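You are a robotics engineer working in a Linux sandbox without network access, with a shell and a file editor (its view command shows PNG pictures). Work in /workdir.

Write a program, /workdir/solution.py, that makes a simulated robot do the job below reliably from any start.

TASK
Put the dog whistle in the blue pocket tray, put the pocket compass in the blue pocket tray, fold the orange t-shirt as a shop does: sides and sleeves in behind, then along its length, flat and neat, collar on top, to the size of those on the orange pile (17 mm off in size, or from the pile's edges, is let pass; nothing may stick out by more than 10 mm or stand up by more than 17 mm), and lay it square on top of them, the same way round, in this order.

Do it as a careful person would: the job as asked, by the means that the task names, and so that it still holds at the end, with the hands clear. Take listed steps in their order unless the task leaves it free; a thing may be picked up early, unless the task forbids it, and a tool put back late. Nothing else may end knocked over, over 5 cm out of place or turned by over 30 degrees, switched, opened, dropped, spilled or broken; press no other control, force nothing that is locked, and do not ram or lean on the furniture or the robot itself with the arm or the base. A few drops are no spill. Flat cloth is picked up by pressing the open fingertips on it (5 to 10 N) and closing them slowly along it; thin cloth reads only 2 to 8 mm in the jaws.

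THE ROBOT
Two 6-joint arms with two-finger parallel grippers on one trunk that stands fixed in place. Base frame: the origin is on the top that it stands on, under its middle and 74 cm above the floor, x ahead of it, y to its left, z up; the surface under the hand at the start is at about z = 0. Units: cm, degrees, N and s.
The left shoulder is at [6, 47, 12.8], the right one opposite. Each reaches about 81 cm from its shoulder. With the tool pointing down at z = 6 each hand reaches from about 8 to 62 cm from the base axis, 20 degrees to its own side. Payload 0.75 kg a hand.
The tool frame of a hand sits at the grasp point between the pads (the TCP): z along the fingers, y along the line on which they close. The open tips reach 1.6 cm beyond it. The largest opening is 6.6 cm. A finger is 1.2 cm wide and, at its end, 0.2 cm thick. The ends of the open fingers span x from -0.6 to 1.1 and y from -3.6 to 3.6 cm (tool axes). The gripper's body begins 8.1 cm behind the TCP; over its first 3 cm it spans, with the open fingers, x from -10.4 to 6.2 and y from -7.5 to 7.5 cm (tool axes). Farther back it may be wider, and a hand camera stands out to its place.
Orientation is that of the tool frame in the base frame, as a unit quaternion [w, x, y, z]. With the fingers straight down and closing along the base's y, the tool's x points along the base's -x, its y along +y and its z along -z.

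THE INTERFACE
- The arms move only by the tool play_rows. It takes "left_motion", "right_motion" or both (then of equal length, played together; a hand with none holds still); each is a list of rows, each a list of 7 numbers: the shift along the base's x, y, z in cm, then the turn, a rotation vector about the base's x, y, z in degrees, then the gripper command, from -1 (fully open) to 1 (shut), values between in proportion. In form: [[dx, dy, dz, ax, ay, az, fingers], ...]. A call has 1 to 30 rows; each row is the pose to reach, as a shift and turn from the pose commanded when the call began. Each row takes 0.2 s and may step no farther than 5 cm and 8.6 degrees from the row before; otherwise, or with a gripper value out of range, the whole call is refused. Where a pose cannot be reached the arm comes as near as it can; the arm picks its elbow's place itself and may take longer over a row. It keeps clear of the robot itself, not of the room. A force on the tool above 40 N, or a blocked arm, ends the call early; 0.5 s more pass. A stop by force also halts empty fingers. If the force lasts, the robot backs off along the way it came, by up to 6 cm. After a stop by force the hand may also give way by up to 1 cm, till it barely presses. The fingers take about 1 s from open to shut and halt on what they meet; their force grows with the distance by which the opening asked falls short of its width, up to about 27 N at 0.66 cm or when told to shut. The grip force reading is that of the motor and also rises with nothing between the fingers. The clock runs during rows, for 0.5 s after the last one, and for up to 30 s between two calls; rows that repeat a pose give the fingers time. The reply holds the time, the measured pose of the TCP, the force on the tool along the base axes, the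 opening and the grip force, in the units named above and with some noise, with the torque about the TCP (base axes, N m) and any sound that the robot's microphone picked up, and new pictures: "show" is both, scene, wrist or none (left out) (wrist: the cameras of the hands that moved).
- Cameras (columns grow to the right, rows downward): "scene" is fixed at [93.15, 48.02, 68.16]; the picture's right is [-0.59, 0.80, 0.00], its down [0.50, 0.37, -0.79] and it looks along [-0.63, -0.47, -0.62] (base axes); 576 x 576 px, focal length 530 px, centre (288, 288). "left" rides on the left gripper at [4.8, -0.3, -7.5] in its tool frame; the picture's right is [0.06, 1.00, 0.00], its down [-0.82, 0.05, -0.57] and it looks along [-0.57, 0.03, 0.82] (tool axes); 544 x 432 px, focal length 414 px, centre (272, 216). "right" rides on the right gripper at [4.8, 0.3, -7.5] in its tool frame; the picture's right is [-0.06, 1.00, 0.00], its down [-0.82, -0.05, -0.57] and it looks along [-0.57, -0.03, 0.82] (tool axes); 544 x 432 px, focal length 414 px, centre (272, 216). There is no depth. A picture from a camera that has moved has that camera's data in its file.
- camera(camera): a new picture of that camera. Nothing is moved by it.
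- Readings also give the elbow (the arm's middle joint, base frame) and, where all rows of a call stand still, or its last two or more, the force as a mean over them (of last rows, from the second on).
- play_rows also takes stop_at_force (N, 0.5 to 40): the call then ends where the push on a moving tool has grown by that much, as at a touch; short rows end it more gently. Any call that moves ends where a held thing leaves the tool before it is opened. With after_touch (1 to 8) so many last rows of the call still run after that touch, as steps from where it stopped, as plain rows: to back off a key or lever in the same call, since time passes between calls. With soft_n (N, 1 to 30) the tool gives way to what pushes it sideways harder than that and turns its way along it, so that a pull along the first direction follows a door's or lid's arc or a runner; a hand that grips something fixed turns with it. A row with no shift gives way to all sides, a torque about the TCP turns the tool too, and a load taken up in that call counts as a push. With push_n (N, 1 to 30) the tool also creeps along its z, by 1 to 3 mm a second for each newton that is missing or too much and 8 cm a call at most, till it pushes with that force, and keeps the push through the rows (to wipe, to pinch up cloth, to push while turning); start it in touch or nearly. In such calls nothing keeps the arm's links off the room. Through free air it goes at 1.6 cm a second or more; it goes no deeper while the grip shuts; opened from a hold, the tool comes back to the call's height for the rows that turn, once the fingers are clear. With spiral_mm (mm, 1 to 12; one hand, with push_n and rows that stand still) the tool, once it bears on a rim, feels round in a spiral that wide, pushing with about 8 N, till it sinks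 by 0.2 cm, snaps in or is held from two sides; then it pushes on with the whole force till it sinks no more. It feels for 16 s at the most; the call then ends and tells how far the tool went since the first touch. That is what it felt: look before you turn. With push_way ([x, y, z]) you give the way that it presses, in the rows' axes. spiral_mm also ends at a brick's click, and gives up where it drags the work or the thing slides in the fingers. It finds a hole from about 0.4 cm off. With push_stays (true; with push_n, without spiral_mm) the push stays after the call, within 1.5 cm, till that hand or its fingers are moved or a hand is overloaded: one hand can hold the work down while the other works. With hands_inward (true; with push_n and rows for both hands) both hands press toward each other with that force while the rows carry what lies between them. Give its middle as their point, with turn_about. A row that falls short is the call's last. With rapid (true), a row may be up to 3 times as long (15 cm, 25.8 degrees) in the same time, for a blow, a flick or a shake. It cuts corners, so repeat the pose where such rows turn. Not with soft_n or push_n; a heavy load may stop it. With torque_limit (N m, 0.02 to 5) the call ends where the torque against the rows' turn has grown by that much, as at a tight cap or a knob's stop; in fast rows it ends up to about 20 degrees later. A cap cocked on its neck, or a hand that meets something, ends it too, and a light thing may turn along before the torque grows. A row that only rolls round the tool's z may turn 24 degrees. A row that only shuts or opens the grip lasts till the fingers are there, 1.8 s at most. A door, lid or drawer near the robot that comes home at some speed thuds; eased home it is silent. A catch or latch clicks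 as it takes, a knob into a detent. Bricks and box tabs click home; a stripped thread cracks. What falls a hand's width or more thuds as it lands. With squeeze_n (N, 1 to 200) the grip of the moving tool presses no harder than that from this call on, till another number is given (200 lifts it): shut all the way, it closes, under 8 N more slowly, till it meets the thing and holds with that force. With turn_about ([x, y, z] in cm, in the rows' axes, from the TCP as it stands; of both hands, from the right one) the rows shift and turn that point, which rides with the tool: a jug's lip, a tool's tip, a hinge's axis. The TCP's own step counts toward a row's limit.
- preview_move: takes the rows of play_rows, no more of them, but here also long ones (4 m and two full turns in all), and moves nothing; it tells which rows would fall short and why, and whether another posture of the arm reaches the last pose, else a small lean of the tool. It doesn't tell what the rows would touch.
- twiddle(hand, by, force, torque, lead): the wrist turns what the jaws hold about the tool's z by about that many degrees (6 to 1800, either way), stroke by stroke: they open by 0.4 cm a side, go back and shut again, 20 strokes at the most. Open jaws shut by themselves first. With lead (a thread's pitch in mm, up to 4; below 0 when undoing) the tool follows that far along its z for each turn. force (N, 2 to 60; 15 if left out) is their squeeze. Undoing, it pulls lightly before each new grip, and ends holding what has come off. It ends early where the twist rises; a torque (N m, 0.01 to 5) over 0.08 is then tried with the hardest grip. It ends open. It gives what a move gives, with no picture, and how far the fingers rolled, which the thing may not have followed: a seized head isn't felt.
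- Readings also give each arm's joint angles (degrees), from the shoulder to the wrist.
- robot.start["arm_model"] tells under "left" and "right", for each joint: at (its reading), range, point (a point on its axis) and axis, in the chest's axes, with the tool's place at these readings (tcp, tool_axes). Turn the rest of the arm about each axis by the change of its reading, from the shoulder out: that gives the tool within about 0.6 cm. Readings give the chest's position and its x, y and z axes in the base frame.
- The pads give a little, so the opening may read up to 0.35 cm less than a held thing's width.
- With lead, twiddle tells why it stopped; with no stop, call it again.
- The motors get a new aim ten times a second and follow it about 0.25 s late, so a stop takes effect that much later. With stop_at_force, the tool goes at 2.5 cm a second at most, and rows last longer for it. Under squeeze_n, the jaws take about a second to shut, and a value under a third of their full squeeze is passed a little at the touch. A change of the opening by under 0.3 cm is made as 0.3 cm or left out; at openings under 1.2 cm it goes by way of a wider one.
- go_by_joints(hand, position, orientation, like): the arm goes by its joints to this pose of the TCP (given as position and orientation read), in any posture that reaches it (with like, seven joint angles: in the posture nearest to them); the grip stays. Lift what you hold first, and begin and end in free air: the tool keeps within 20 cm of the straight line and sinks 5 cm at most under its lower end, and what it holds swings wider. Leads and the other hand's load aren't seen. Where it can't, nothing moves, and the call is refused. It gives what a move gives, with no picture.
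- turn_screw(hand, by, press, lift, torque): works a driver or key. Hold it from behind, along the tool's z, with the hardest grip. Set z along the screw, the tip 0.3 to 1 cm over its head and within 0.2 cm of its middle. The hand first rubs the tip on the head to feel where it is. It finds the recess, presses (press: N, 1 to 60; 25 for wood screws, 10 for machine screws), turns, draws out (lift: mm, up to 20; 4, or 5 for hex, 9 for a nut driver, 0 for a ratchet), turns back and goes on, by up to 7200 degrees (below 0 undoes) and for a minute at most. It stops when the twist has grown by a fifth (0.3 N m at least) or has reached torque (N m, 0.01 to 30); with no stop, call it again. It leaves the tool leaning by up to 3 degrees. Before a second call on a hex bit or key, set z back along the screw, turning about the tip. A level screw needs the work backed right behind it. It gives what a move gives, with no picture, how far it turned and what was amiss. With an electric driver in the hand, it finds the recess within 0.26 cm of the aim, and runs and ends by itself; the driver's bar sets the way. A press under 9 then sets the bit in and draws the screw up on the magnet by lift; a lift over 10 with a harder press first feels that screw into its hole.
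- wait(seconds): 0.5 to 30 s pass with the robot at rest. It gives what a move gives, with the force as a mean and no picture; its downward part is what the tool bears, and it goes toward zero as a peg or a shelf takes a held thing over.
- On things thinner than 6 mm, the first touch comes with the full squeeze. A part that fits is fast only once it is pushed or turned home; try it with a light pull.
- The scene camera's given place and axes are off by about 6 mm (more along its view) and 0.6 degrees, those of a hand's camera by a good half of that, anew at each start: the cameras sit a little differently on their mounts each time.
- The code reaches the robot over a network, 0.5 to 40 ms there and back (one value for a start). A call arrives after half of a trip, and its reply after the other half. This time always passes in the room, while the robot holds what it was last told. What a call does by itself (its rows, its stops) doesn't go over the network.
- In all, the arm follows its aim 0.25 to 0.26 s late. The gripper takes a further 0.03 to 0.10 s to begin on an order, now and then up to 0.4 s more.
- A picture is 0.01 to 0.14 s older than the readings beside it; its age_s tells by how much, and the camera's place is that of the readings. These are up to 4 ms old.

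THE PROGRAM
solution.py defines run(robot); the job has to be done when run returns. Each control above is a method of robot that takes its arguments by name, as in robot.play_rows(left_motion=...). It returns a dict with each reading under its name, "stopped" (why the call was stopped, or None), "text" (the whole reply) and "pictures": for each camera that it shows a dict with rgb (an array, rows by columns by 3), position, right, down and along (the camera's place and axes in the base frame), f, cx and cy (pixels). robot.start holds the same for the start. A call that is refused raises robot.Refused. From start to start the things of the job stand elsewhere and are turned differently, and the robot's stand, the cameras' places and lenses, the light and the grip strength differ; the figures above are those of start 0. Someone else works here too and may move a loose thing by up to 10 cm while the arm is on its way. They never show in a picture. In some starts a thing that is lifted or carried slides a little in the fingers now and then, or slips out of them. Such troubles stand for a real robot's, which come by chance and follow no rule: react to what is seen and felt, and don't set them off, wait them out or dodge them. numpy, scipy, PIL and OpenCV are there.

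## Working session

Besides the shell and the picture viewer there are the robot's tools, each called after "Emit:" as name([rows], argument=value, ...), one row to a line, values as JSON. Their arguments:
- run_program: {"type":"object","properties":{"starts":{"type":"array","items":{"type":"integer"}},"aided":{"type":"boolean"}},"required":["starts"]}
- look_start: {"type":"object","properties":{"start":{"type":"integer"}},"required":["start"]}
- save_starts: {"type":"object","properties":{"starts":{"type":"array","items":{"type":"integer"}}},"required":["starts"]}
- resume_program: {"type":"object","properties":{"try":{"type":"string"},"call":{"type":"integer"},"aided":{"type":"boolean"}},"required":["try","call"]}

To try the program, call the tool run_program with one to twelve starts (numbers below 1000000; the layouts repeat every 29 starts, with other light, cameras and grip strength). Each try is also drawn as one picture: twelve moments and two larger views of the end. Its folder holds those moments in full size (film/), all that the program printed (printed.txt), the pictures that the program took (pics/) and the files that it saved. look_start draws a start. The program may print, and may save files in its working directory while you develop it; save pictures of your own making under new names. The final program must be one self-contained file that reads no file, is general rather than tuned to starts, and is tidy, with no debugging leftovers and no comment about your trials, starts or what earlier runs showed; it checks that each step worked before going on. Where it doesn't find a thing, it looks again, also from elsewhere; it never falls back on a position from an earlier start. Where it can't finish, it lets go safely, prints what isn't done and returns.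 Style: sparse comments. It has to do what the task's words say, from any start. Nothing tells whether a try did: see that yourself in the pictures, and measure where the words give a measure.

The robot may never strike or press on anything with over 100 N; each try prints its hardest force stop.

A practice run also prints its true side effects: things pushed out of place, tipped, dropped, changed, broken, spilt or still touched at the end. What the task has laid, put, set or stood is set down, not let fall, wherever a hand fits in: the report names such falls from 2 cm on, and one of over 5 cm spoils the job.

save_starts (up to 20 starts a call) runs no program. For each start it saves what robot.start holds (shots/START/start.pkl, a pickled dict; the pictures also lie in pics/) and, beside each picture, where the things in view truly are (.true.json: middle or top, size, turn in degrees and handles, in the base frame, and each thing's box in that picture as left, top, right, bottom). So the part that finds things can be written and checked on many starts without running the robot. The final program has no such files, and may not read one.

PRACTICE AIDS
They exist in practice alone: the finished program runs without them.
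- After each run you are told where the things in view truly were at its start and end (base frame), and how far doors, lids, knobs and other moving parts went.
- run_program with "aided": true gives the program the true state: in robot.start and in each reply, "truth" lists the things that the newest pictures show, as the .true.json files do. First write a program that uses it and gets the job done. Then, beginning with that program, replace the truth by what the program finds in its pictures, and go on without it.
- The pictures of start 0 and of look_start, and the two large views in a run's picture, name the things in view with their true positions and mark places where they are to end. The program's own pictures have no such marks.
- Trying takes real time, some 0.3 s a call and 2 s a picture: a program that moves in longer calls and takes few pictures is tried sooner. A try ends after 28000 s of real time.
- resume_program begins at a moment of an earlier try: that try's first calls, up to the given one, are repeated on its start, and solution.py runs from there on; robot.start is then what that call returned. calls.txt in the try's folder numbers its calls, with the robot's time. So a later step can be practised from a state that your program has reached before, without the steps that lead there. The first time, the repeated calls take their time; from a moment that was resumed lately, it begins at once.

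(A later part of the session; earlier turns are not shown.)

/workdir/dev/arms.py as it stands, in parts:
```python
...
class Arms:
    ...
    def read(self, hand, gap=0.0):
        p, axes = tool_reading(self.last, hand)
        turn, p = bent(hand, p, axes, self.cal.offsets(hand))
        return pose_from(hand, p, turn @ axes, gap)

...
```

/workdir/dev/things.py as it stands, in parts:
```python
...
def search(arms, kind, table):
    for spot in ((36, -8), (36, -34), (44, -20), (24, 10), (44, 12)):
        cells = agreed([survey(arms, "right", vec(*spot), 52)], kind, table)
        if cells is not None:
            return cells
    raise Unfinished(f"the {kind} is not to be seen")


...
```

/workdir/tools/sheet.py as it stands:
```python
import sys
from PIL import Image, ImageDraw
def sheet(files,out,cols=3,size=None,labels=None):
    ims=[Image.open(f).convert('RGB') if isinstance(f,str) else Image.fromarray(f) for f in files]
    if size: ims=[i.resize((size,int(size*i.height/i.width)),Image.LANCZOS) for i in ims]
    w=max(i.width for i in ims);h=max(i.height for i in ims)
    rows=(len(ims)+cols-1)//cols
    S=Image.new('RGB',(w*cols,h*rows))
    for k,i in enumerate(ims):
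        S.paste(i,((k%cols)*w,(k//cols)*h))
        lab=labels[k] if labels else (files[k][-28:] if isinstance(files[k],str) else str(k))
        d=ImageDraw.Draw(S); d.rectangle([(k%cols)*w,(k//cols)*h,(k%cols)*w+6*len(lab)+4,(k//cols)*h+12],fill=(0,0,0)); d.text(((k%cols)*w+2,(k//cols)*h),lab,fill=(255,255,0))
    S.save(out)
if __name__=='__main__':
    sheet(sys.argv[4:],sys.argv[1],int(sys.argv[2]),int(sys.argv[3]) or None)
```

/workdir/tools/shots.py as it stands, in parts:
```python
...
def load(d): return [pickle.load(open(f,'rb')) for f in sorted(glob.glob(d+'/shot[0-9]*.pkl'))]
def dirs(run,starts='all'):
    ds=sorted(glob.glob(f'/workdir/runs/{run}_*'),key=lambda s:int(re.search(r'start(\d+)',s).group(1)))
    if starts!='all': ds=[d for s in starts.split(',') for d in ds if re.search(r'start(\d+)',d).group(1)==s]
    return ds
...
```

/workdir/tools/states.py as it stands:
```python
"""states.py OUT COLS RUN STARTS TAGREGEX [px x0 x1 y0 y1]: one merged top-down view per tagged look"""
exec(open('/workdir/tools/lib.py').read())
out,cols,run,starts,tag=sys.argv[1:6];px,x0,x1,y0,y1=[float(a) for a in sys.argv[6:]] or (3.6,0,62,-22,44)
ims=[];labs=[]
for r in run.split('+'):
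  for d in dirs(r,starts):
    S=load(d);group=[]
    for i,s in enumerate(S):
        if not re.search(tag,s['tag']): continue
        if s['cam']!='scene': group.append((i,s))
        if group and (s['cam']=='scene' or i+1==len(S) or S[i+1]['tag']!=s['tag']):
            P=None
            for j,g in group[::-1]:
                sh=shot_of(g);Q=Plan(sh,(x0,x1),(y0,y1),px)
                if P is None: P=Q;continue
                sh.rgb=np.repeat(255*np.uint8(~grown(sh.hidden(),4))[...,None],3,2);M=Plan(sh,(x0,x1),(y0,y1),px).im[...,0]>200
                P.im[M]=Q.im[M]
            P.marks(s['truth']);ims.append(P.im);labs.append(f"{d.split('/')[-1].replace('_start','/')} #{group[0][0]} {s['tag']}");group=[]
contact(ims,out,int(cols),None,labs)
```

View /workdir/view/a.png

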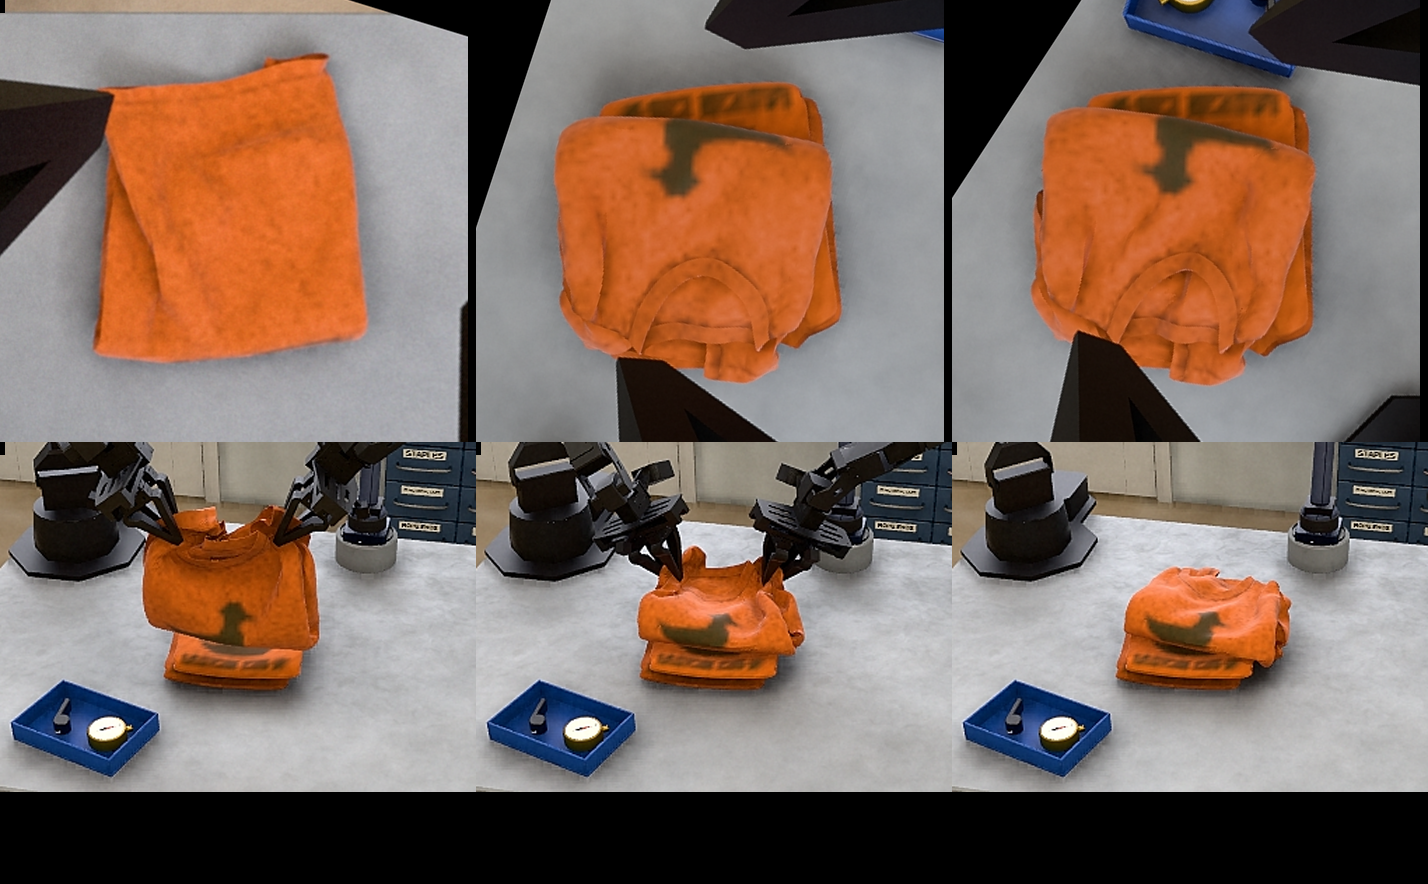

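```bash
cd /workdir; cat > /tmp/t4.py <<'E'
exec(open('/workdir/tools/lib.py').read())
for d in dirs('019'):
    S=load(d);out={}
    for s in S:
        if s['cam']=='scene' and re.search('spread|side|packet',s['tag']):
            t=[t for t in s['truth'] if t['name']=='orange t-shirt'][0];out.setdefault(s['tag'],(t['top_z'],t['centre'][2]))
    print(d[-7:],out)
E
OMP_NUM_THREADS=1 python /tmp/t4.py; for k in 5 9 11 25; do echo "--- $k"; grep -v 'shot\|settle\|^==' runs/019_start$k/log.txt | sed '/Traceback/,$d' | tail -4 | sed 's/tr=\[[^]]*\]//g; s/e=\[[^]]*\]//g; s/r=[0-9]* //; s/array//g' | cut -c1-170; done; grep -h 'push' runs/019_start*/log.txt | grep -o 'w=[0-9.]*' | sort | uniq -c | awk '{printf "%s:%s ",$2,$1}'; OMP_NUM_THREADS=1 python tools/states.py view/a.png 6 019 16,11 'flat' 3.4 0 62 -20 48
```

```text
_start0 {'spread': (3.0, 0.5), 'side0': (4.5, 0.7), 'side1': (4.5, 0.9), 'packet': (4.2, 1.3)}
_start2 {'spread': (2.9, 0.5), 'side0': (3.6, 0.7), 'side1': (3.6, 0.8), 'packet': (3.8, 1.3)}
_start5 {'spread': (4.1, 0.5), 'side0': (4.0, 0.7)}
_start6 {'spread': (2.9, 0.5), 'side0': (2.9, 0.7), 'side1': (3.2, 0.8), 'packet': (4.1, 1.3)}
_start9 {'spread': (2.8, 0.4), 'side0': (2.9, 0.5)}
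start10 {'spread': (2.6, 0.4), 'side0': (3.2, 0.6), 'side1': (3.1, 0.7), 'packet': (4.1, 1.2)}
start11 {'spread': (2.7, 0.4), 'side0': (3.5, 0.6)}
start16 {}
start21 {'spread': (2.8, 0.4), 'side0': (2.9, 0.6), 'side1': (4.2, 0.8), 'packet': (4.4, 1.3)}
start22 {'spread': (2.0, 0.4)}
start25 {'spread': (2.5, 0.4)}
start26 {'spread': (3.0, 0.5), 'side0': (4.4, 0.7), 'side1': (4.2, 0.8), 'packet': (4.0, 1.3)}
--- 5
 t=241.0 move l p=[13.5 14.3 11.1]   F=[ 1.  1. -6.] w=1.82
* fold {'left': (-6, ([ 0., -0.]), 13, ([10., 16.]))}
 t=246.6 move l p=[46.5 29.5  4.7]   F=[ 2. -1.  5.] w=3.84 | r p=[ 23.5 -40.1  32.1]   F=[-1.  0. -3.] w=6.61
 t=249.5 push l p=[47.  27.6  1.7]   F=[-8.  6.  7.] w=0.0
--- 9
 t=239.4 move l p=[13.5 12.2 10.8]   F=[ 1.  1. -7.] w=1.82
* fold {'left': (-9, ([ 0., -0.]), 11, ([6., 0.]))}
 t=243.5 move l p=[45.  30.9  4.6]   F=[ 2. -2.  4.] w=3.76 | r p=[ 23.8 -40.1  32. ]   F=[ 3. -0.  3.] w=6.6
 t=247.0 push l p=[45.5 29.1  1.8]   F=[-12.  10.   7.] w=0.0
--- 11
 t=284.6 move l p=[14.6  9.9 10.9]   F=[ 1.  1. -7.] w=1.81
* fold {'left': (-8, ([ 0., -0.]), 23, ([19., 21.]))}
 t=289.9 move l p=[44.5 32.1  4.8]   F=[ 1. -1.  3.] w=3.81 | r p=[ 23.6 -40.   32.1]   F=[3. 2. 5.] w=6.59
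 t=292.1 push l p=[44.2 31.   1.9]   F=[-11.  10.   7.] w=0.0
--- 25
 t=255.6 move r p=[14.8  5.6 10.5]   F=[-0. -1. -6.] w=1.84
* fold {'right': (11, ([0., 0.]), -18, ([40., 25.]))}
 t=261.0 move l p=[23.8 41.8 32. ]   F=[ 4. -2.  3.] w=6.6 | r p=[ 47.6 -12.7   4.7]   F=[2. 2. 4.] w=3.68
 t=263.2 push r p=[ 47.7 -11.1   1.9]   F=[-1. -4.  8.] w=0.0
w=0.0:4 w=0.14:1 w=0.16:1 w=0.17:3 w=0.18:2 w=0.2:6 w=0.21:2 w=0.22:10 w=0.23:13 w=0.24:11 w=0.25:7 w=0.26:16 w=0.27:3 w=0.28:10 w=0.29:4 w=0.3:4 w=0.31:3 w=0.32:5 w=0.33:2 w=0.34:2 w=0.36:1 w=0.37:1 w=0.38:3 w=0.4:2 w=0.42:2 w=0.48:1 w=0.65:1 w=3.15:1 w=3.2:1 w=4.51:1 w=4.57:1 w=4.62:1 w=4.64:1 w=6.47:1 w=6.49:1 w=6.54:1 w=6.6:2 w=6.61:1 
```

```bash
cd /workdir; cat > /tmp/t5.py <<'E'
exec(open('/workdir/tools/lib.py').read())
ims=[];labs=[]
for k in '5,9,11,25,6'.split(','):
    S=list(enumerate(load(dirs('019',k)[0])));j=max(i for i,s in S if s['tag']=='spread')
    L=[(i,s) for i,s in S[j:] if s['cam']!='scene' and s['tag']=='peek']
    for i,s in (L[-6:] if k!='6' else L[:6]): ims.append(np.ascontiguousarray(s['pic']['rgb']));labs.append(f"{k} #{i} {s['cam']} w={s['state'][s['cam']+'_grip_width']}")
    while len(ims)%6: ims.append(ims[-1]*0);labs.append('')
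contact(ims,'/workdir/view/b.png',6,230,labs)
E
OMP_NUM_THREADS=1 python /tmp/t5.py
```

```text
(no output)
```

```bash
cd /workdir && wc -l dev/*.py && ls tools runs | head -80
```

```text
    65 dev/aid.py
   122 dev/arms.py
   152 dev/base.py
   162 dev/cal.py
   289 dev/cloth.py
   249 dev/cloth_014.py
   225 dev/cloth_old.py
   218 dev/core.py
   109 dev/dev.py
    36 dev/e1.py
    13 dev/e10.py
    67 dev/e11.py
    74 dev/e12.py
    35 dev/e13.py
    27 dev/e14.py
    92 dev/e15.py
    62 dev/e2.py
    58 dev/e3.py
    79 dev/e4.py
    19 dev/e7.py
    40 dev/e8.py
    54 dev/e9.py
   148 dev/fold.py
    91 dev/fold_014.py
   127 dev/fold_old.py
     8 dev/kin.py
    85 dev/see.py
   142 dev/shirt.py
   165 dev/things.py
  3013 total
runs:
003_start0
004_start0
004_start18
005_start1
005_start18
005_start2
005_start21
005_start24
005_start27
005_start28
005_start3
005_start7
005_start8
006_start1
006_start10
006_start16
006_start18
006_start24
006_start28
006_start3
006_start4
006_start5
007_start0
007_start12
007_start13
007_start14
007_start17
007_start2
007_start21
007_start23
007_start24
007_start27
007_start6
007_start9
008_start0
009_start0
010_start0
010_start13
010_start19
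010_start23
010_start3
010_start7
011_start3
012_start0
012_start10
012_start16
012_start21
012_start22
012_start25
012_start26
012_start28
012_start3
012_start5
013_start0
013_start10
013_start11
013_start16
013_start21
013_start22
013_start25
013_start26
013_start5
013_start6
013_start9
014_start0
014_start10
014_start11
014_start16
014_start21
014_start22
014_start25
014_start26
014_start5
014_start6
014_start9
015_start0
016_start5
017_start1
017_start11
```

View /workdir/view/a.png

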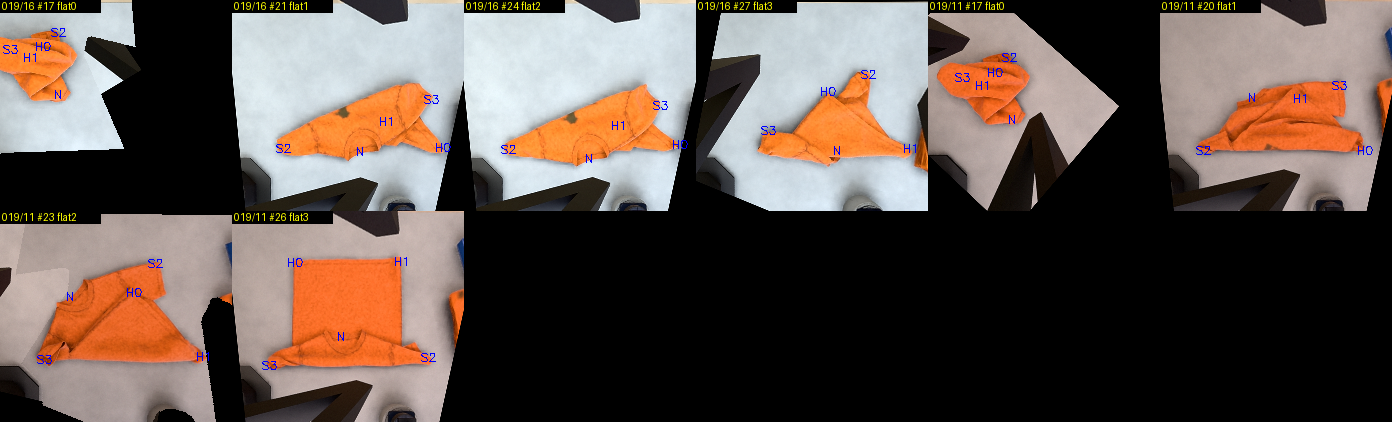

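View /workdir/view/b.png

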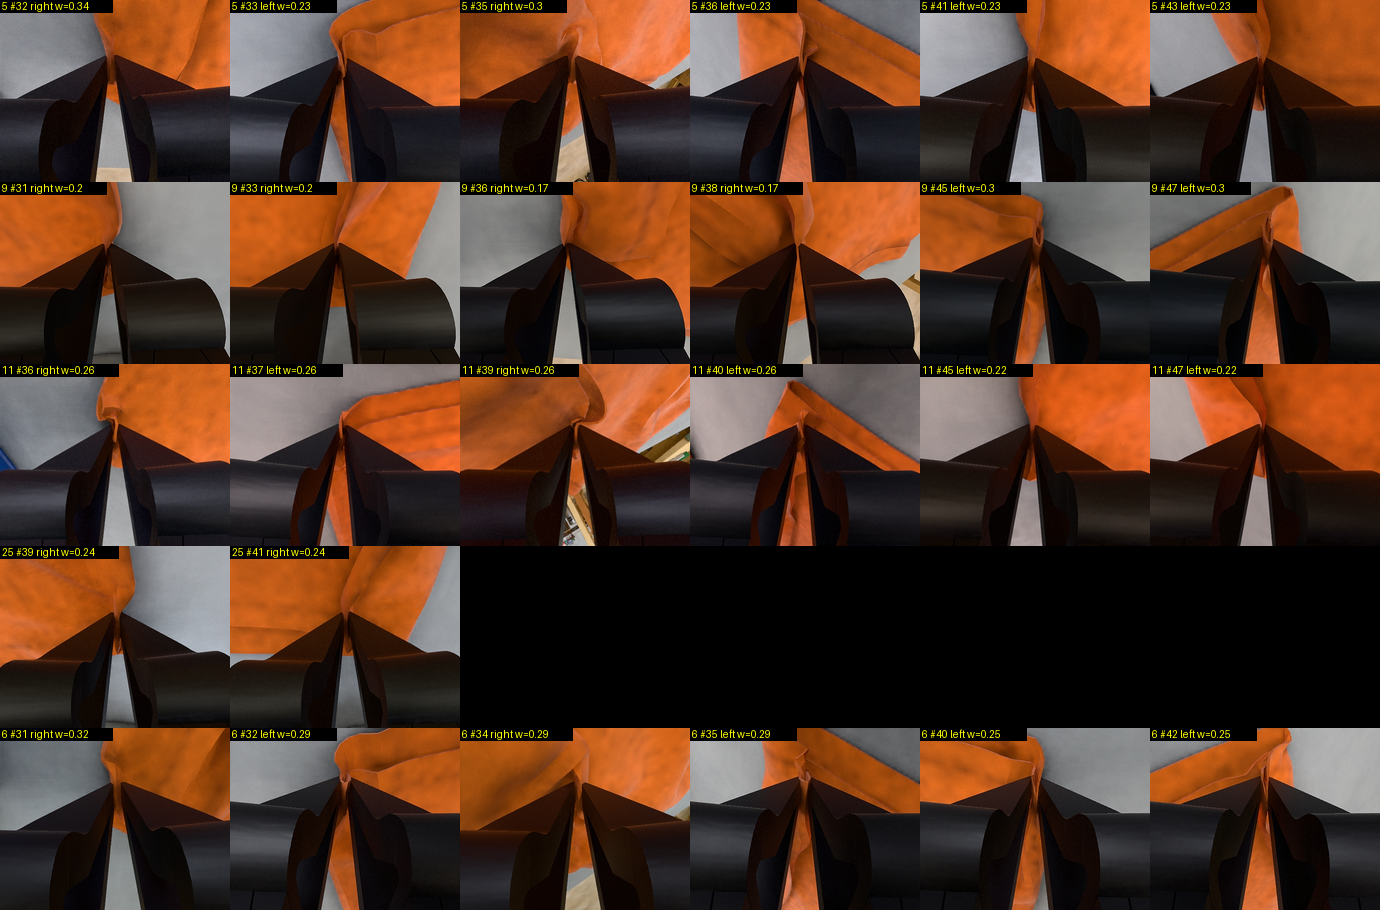

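```bash
cd /workdir && cat dev/core.py dev/arms.py
```

```text
from dataclasses import dataclass, replace
from itertools import product

import cv2
import numpy as np
from scipy import ndimage, optimize
from scipy.spatial import cKDTree
from scipy.spatial.transform import Rotation as Rot

HANDS = ("left", "right")
SHOULDER = {"left": np.array([6.0, 47.0, 12.8]), "right": np.array([6.0, -47.0, 12.8])}
UP = np.array([0.0, 0.0, 1.0])
OPEN = 6.6


def vec(*v):
    return np.array(v, float)


def norm(v):
    return float(np.linalg.norm(v))


def unit(v):
    return np.asarray(v, float) / (norm(v) + 1e-12)


def cross(a, b):
    return vec(a[1] * b[2] - a[2] * b[1], a[2] * b[0] - a[0] * b[2], a[0] * b[1] - a[1] * b[0])


def angle(y, x):
    return float(np.degrees(np.arctan2(y, x)))


def heading(v):
    return angle(v[1], v[0])


def turned(rotvec):
    return cv2.Rodrigues(np.radians(np.asarray(rotvec, float)))[0]


def turn_of(matrix):
    return np.degrees(cv2.Rodrigues(matrix)[0].ravel())


def along(deg):
    return vec(np.cos(np.radians(deg)), np.sin(np.radians(deg)))


def left_of(v):
    return vec(-v[1], v[0])


def wrap(a, period=360.0):
    return (a + period / 2) % period - period / 2


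def at(p, z):
    return vec(p[0], p[1], z)


def bearing(hand, p):
    return heading(np.asarray(p)[:2] - SHOULDER[hand][:2])


@dataclass(frozen=True)
class Pose:
    """Fingers down with the camera facing `yaw`, then the tips leant by the vector `lean` (degrees)."""
    p: np.ndarray
    yaw: float
    lean: np.ndarray
    gap: float

    def axes(self):
        return turned((self.lean[1], -self.lean[0], 0)) @ turned((0, 0, self.yaw)) * (-1, 1, -1)

    def but(self, **changes):
        return replace(self, **changes)

    def to(self, p, z=None):
        return replace(self, p=np.asarray(p, float) if z is None else at(p, z))

    def up(self, dz):
        return self.to(self.p + dz * UP)

    def blend(self, other, t):
        return Pose(*(a + (b - a) * t for a, b in zip((self.p, self.yaw, self.lean, self.gap),
                                                      (other.p, other.yaw, other.lean, other.gap))))


def apart(a, b):
    return max(norm(b.p - a.p), 0.55 * np.hypot(b.yaw - a.yaw, norm(b.lean - a.lean)))


def pose_from(hand, p, axes, gap):
    z = axes[:, 2]
    lean = unit(z[:2]) * angle(norm(z[:2]), -z[2])
    yaw = heading(turned((-lean[1], lean[0], 0)) @ -axes[:, 0])
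    b = bearing(hand, p - 20 * z)
    return Pose(np.asarray(p, float), b + wrap(yaw - b), lean, gap)


def skeleton(hand, p, z):
    """Elbow, wrist, the shoulder's and elbow's axis, the forearm's direction and the wrist's hinge."""
    w = p - 20.0 * z - SHOULDER[hand]
    d, out = norm(w), unit(at(w, 0))
    upper = np.arctan2(w @ out, w[2]) - np.arccos(np.clip((d * d + 36.4) / (61.2 * d), -1, 1))
    elbow = 30.6 * (np.sin(upper) * out + np.cos(upper) * UP)
    fore = unit(w - elbow)
    return elbow, w, vec(-out[1], out[0], 0), fore, unit(cross(fore, z))


def joints(hand, pose):
    """Shoulder-to-wrist distance and the five joint angles after the waist."""
    _, y, z = pose.axes().T
    elbow, w, side, fore, hinge = skeleton(hand, pose.p, z)
    out = cross(side, UP)
    shoulder = angle(elbow @ out, elbow[2]) - 11.2
    return (norm(w), shoulder, angle(fore @ out, fore[2]) - shoulder, angle(cross(side, hinge) @ fore, side @ hinge),
            angle(norm(cross(fore, z)), fore @ z), angle(cross(hinge, y) @ z, hinge @ y))


def posture(hand, pose):
    return vec(bearing(hand, pose.p - 20 * pose.axes()[:, 2]), *joints(hand, pose)[1:])


def bent(hand, p, axes, offsets):
    """Turn the six joints on by `offsets` from the posture that has the tool at p; gives the turn and the new p."""
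    elbow, wrist, side, fore, hinge = skeleton(hand, p, axes[:, 2])
    total, p = np.eye(3), p - SHOULDER[hand]
    for axis, pivot, by in zip((axes[:, 2], hinge, fore, side, side, UP), (wrist, wrist, wrist, elbow, 0, 0), offsets[::-1]):
        step = turned(axis * by)
        total, p = step @ total, pivot + step @ (p - pivot)
    return total, p + SHOULDER[hand]


BALLS = np.array([(0, 0, -3), (-7, 0, -12), (0, -4, -11), (0, 4, -11), (4, 0, -9), (-2, 0, -16)])
RADII = np.r_[4, 4.5, 4.5, 4.5, 3.5, 5, [4] * 10]
BODY = np.array([(-10.4, 0, -8.1), (6.2, 0, -8.1), *product((-2, 2), (-7.5, 7.5), [-8.1])])


def bulk(hand, pose):
    """The centres of balls that cover the hand and the arm."""
    axes = pose.axes()
    elbow, wrist = skeleton(hand, pose.p, axes[:, 2])[:2]
    arm = np.vstack([wrist + np.outer(np.arange(6) / 5, elbow - wrist), np.outer(np.arange(4) / 3, elbow)])
    return np.vstack([pose.p + BALLS @ axes.T, SHOULDER[hand] + arm])


def cramp(hand, pose):
    """How much nearer than it should the hand comes to the trunk, and to its own arm's base."""
    balls = bulk(hand, pose)
    base = np.minimum(RADII[:6] + 9 - np.hypot(*(balls[:6] - SHOULDER[hand]).T[:2]), 21 - balls[:6, 2])
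    return (RADII + 3 - np.hypot(*balls.T[:2])).max(), base.max()


def strain(hand, pose):
    """Zero or less where the arm takes the pose with some room to spare."""
    d, shoulder, elbow, twist, bend, roll = joints(hand, pose)
    axes = pose.axes()
    overhang = norm((pose.p - 20 * axes[:, 2] - SHOULDER[hand])[:2])
    lowest = pose.p[2] + (BODY @ axes[2]).min()
    return max(4 * max(cramp(hand, pose)), 4 * (d - 58.5), shoulder - 64, -95 - shoulder, elbow - 160, abs(twist) - 85,
               bend - 116, 12 - bend, abs(roll) - 164, 4 * (9 - overhang), 4 * (1.2 - lowest))


def room(poses):
    """The clearance between the two arms."""
    a, b = (bulk(h, poses[h]) for h in HANDS)
    return (np.linalg.norm(a[:, None] - b, axis=-1) - RADII[:, None] - RADII).min()


def eased(hand, pose, most=80.0):
    """The pose with the least further lean, outward or inward, that the arm can take."""
    if strain(hand, pose) <= 0:
        return pose
    out = along(bearing(hand, pose.p))
    best = (np.inf, pose)
    for extra in sorted(np.arange(-40, most, 2.0), key=abs):
        tried = pose.but(lean=pose.lean + extra * out)
        s = strain(hand, tried)
        if s <= 0:
            return tried
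        best = min(best, (s, tried), key=lambda b: b[0])
    return best[1]


def facing(hand, p, yaw=None, gap=OPEN, lean=(0.0, 0.0), period=360.0):
    b = bearing(hand, p)
    return eased(hand, Pose(np.asarray(p, float), b if yaw is None else b + wrap(yaw - b, period), vec(*lean), gap))


LENS = vec(4.8, 0, -7.5)
SIGHT = unit(vec(-0.53, 0, 0.85))


def view_pose(hand, target, distance, near, slants=(0, 10, 20, 30)):
    """A pose from which the hand's camera looks at target, as steeply and as close to `near` as can be."""
    best = (np.inf, None)
    b = bearing(hand, target)
    for slant in slants:
        for side in (0,) if slant == 0 else (-40, 0, 40):
            ray = at(np.sin(np.radians(slant)) * along(b + side), -np.cos(np.radians(slant)))
            base = turned(unit(cross(SIGHT, ray)) * angle(norm(cross(SIGHT, ray)), SIGHT @ ray))
            for spin in range(0, 360, 15):
                axes = turned(spin * ray) @ base
                pose = pose_from(hand, at(target, 0) - distance * ray - axes @ LENS, axes, OPEN)
                cost = 20 * max(0, strain(hand, pose)) + slant + 0.05 * abs(pose.yaw - near.yaw) + 0.2 * abs(joints(hand, pose)[3])
                best = min(best, (cost, pose), key=lambda c: c[0])
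    return best[1]


def tool_reading(reply, hand):
    w, x, y, z = reply[hand + "_orientation"]
    return vec(*reply[hand + "_position"]), Rot.from_quat([x, y, z, w]).as_matrix()


class Unfinished(Exception):
    """The job can't be carried on."""


class Mishap(Exception):
    """A step has gone wrong and can be tried again."""


class Arms:
    """Takes true poses and makes up for joint offsets, friction and sag."""
    FRICTION = vec(0.2, 0.8, 0.45, 0, 0, 0)
    SAG = vec(0, 1.5, 0, 0, 0, 0)

    def __init__(self, robot):
        self.robot, self.last, self.settled = robot, robot.start, True
        self.cal = Calibration()
        self.way = {h: np.zeros(6) for h in HANDS}
        self.trim = {h: np.zeros(3) for h in HANDS}
        self.aim = {h: self.read(h, min(OPEN, self.gap(h))) for h in HANDS}
        self.sent = {h: self.order(h, self.aim[h]) for h in HANDS}

    def gap(self, hand):
        return self.last[hand + "_grip_width"]

    def read(self, hand, gap=0.0):
        p, axes = tool_reading(self.last, hand)
        turn, p = bent(hand, p, axes, self.cal.offsets(hand))
        return pose_from(hand, p, turn @ axes, gap)

    def order(self, hand, pose):
        axes = pose.axes()
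        turn, p = bent(hand, pose.p, axes, self.FRICTION * self.way[hand] - self.SAG - self.cal.offsets(hand))
        return p + self.trim[hand], turn @ axes

    def calibrate(self, shots):
        before = {h: self.read(h) for h in HANDS}
        self.cal.fit(shots)
        for h, old in before.items():
            new = self.read(h, self.aim[h].gap)
            self.aim[h] = new.to(new.p + self.aim[h].p - old.p)
        for shot in shots:
            shot.cam = self.cal.camera(shot)

    def path(self, legs, pace):
        hands = [h for h in HANDS if any(h in leg for leg in legs)]
        now, rows = {h: self.aim[h] for h in hands}, []
        for leg in legs:
            goal = {h: leg.get(h, now[h]) for h in hands}
            n = max(leg.get("rows", 1), *(int(np.ceil(apart(now[h], goal[h]) / leg.get("pace", pace))) for h in hands))
            between = [{h: now[h].blend(goal[h], i / n) for h in hands} for i in range(1, n)]
            rows += [{h: eased(h, q) if strain(h, q) > 2 else q for h, q in row.items()} for row in between] + [goal]
            now = goal
        return rows

    def orders(self, poses, most):
        """Commands for the poses, with more put in wherever a step would be too long."""
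        was, sent, rows = dict(self.aim), dict(self.sent), []
        for row in poses:
            for h, q in row.items():
                self.way[h] = np.clip(self.way[h] + posture(h, q) - posture(h, was[h]), -1, 1)
            new = {h: self.order(h, q) for h, q in row.items()}
            steps = {h: (new[h][0] - sent[h][0], turn_of(new[h][1] @ sent[h][1].T)) for h in row}
            n = 1 + int(max(max(norm(shift) / 4.95, norm(turn) / 8.5) for shift, turn in steps.values()) / most)
            rows += [{h: (sent[h][0] + shift * i / n, turned(turn * i / n) @ sent[h][1], row[h].gap)
                      for h, (shift, turn) in steps.items()} for i in range(1, n + 1)]
            was, sent = row, new
        return rows

    def play(self, rows, options):
        motions = {h + "_motion": [[*map(float, p - self.sent[h][0]), *map(float, turn_of(axes @ self.sent[h][1].T)),
                                    float(np.clip(1 - 2 * gap / OPEN, -1, 1))] for p, axes, gap in (row[h] for row in rows)]
                   for h in rows[0]}
        self.last, self.settled = self.robot.play_rows(**motions, **options), False
        self.sent.update({h: order[:2] for h, order in rows[-1].items()})
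        return not (self.last["stopped"] or "out of reach" in self.last["text"])

    def move(self, *legs, pace=4.0, **options):
        """Each leg maps hands to poses and may set its own "pace" (cm a row) or least number of "rows"."""
        poses = self.path(legs, pace)
        if min(room({**self.aim, **row}) for row in poses) < min(0.5, room(self.aim) - 0.5):
            raise Mishap("the arms would meet")
        rapid = max(leg.get("pace", pace) for leg in legs) > 5
        rows = self.orders(poses, 3 if rapid else 1)
        if rapid:
            options["rapid"] = True
        done = all(self.play(rows[i:i + 30], options) for i in range(0, len(rows), 30))
        for h, pose in poses[-1].items():
            now = self.read(h, pose.gap)
            self.aim[h] = pose if done else now
            if self.last["stopped"]:
                self.sent[h] = tool_reading(self.last, h)
            elif "push_n" in options:
                self.aim[h] = self.aim[h].to(now.p)
                p, axes = self.order(h, self.aim[h])
                self.sent[h] = p + 0.6 * axes[:, 2], axes
            elif not done:
                self.sent[h] = self.order(h, now)
            elif pose.p[2] > 4.5:
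                self.trim[h] += np.clip(0.4 * (pose.p - now.p), -0.5, 0.5)
        if not done and "stop_at_force" not in options and max(apart(self.aim[h], q) for h, q in poses[-1].items()) > 2.5:
            raise Mishap("an arm was stopped")

    def settle(self, hands, within=0.3, axes=(1, 1, 1)):
        for _ in range(3):
            off = {h: (self.aim[h].p - self.read(h).p) * axes for h in hands}
            if max(map(norm, off.values())) < within:
                return
            for h in hands:
                self.trim[h] += np.clip(off[h], -1.2, 1.2)
            self.play(self.orders([{h: self.aim[h] for h in hands}], 1), {})

    def go(self, *legs):
        self.move(*legs, pace=9.0)

    def look(self, name):
        if not self.settled:
            self.last, self.settled = self.robot.wait(seconds=0.5), True
        shot = Shot(name, {**self.last, **self.robot.camera(camera=name)})
        shot.cam = self.cal.camera(shot)
        return shot
```

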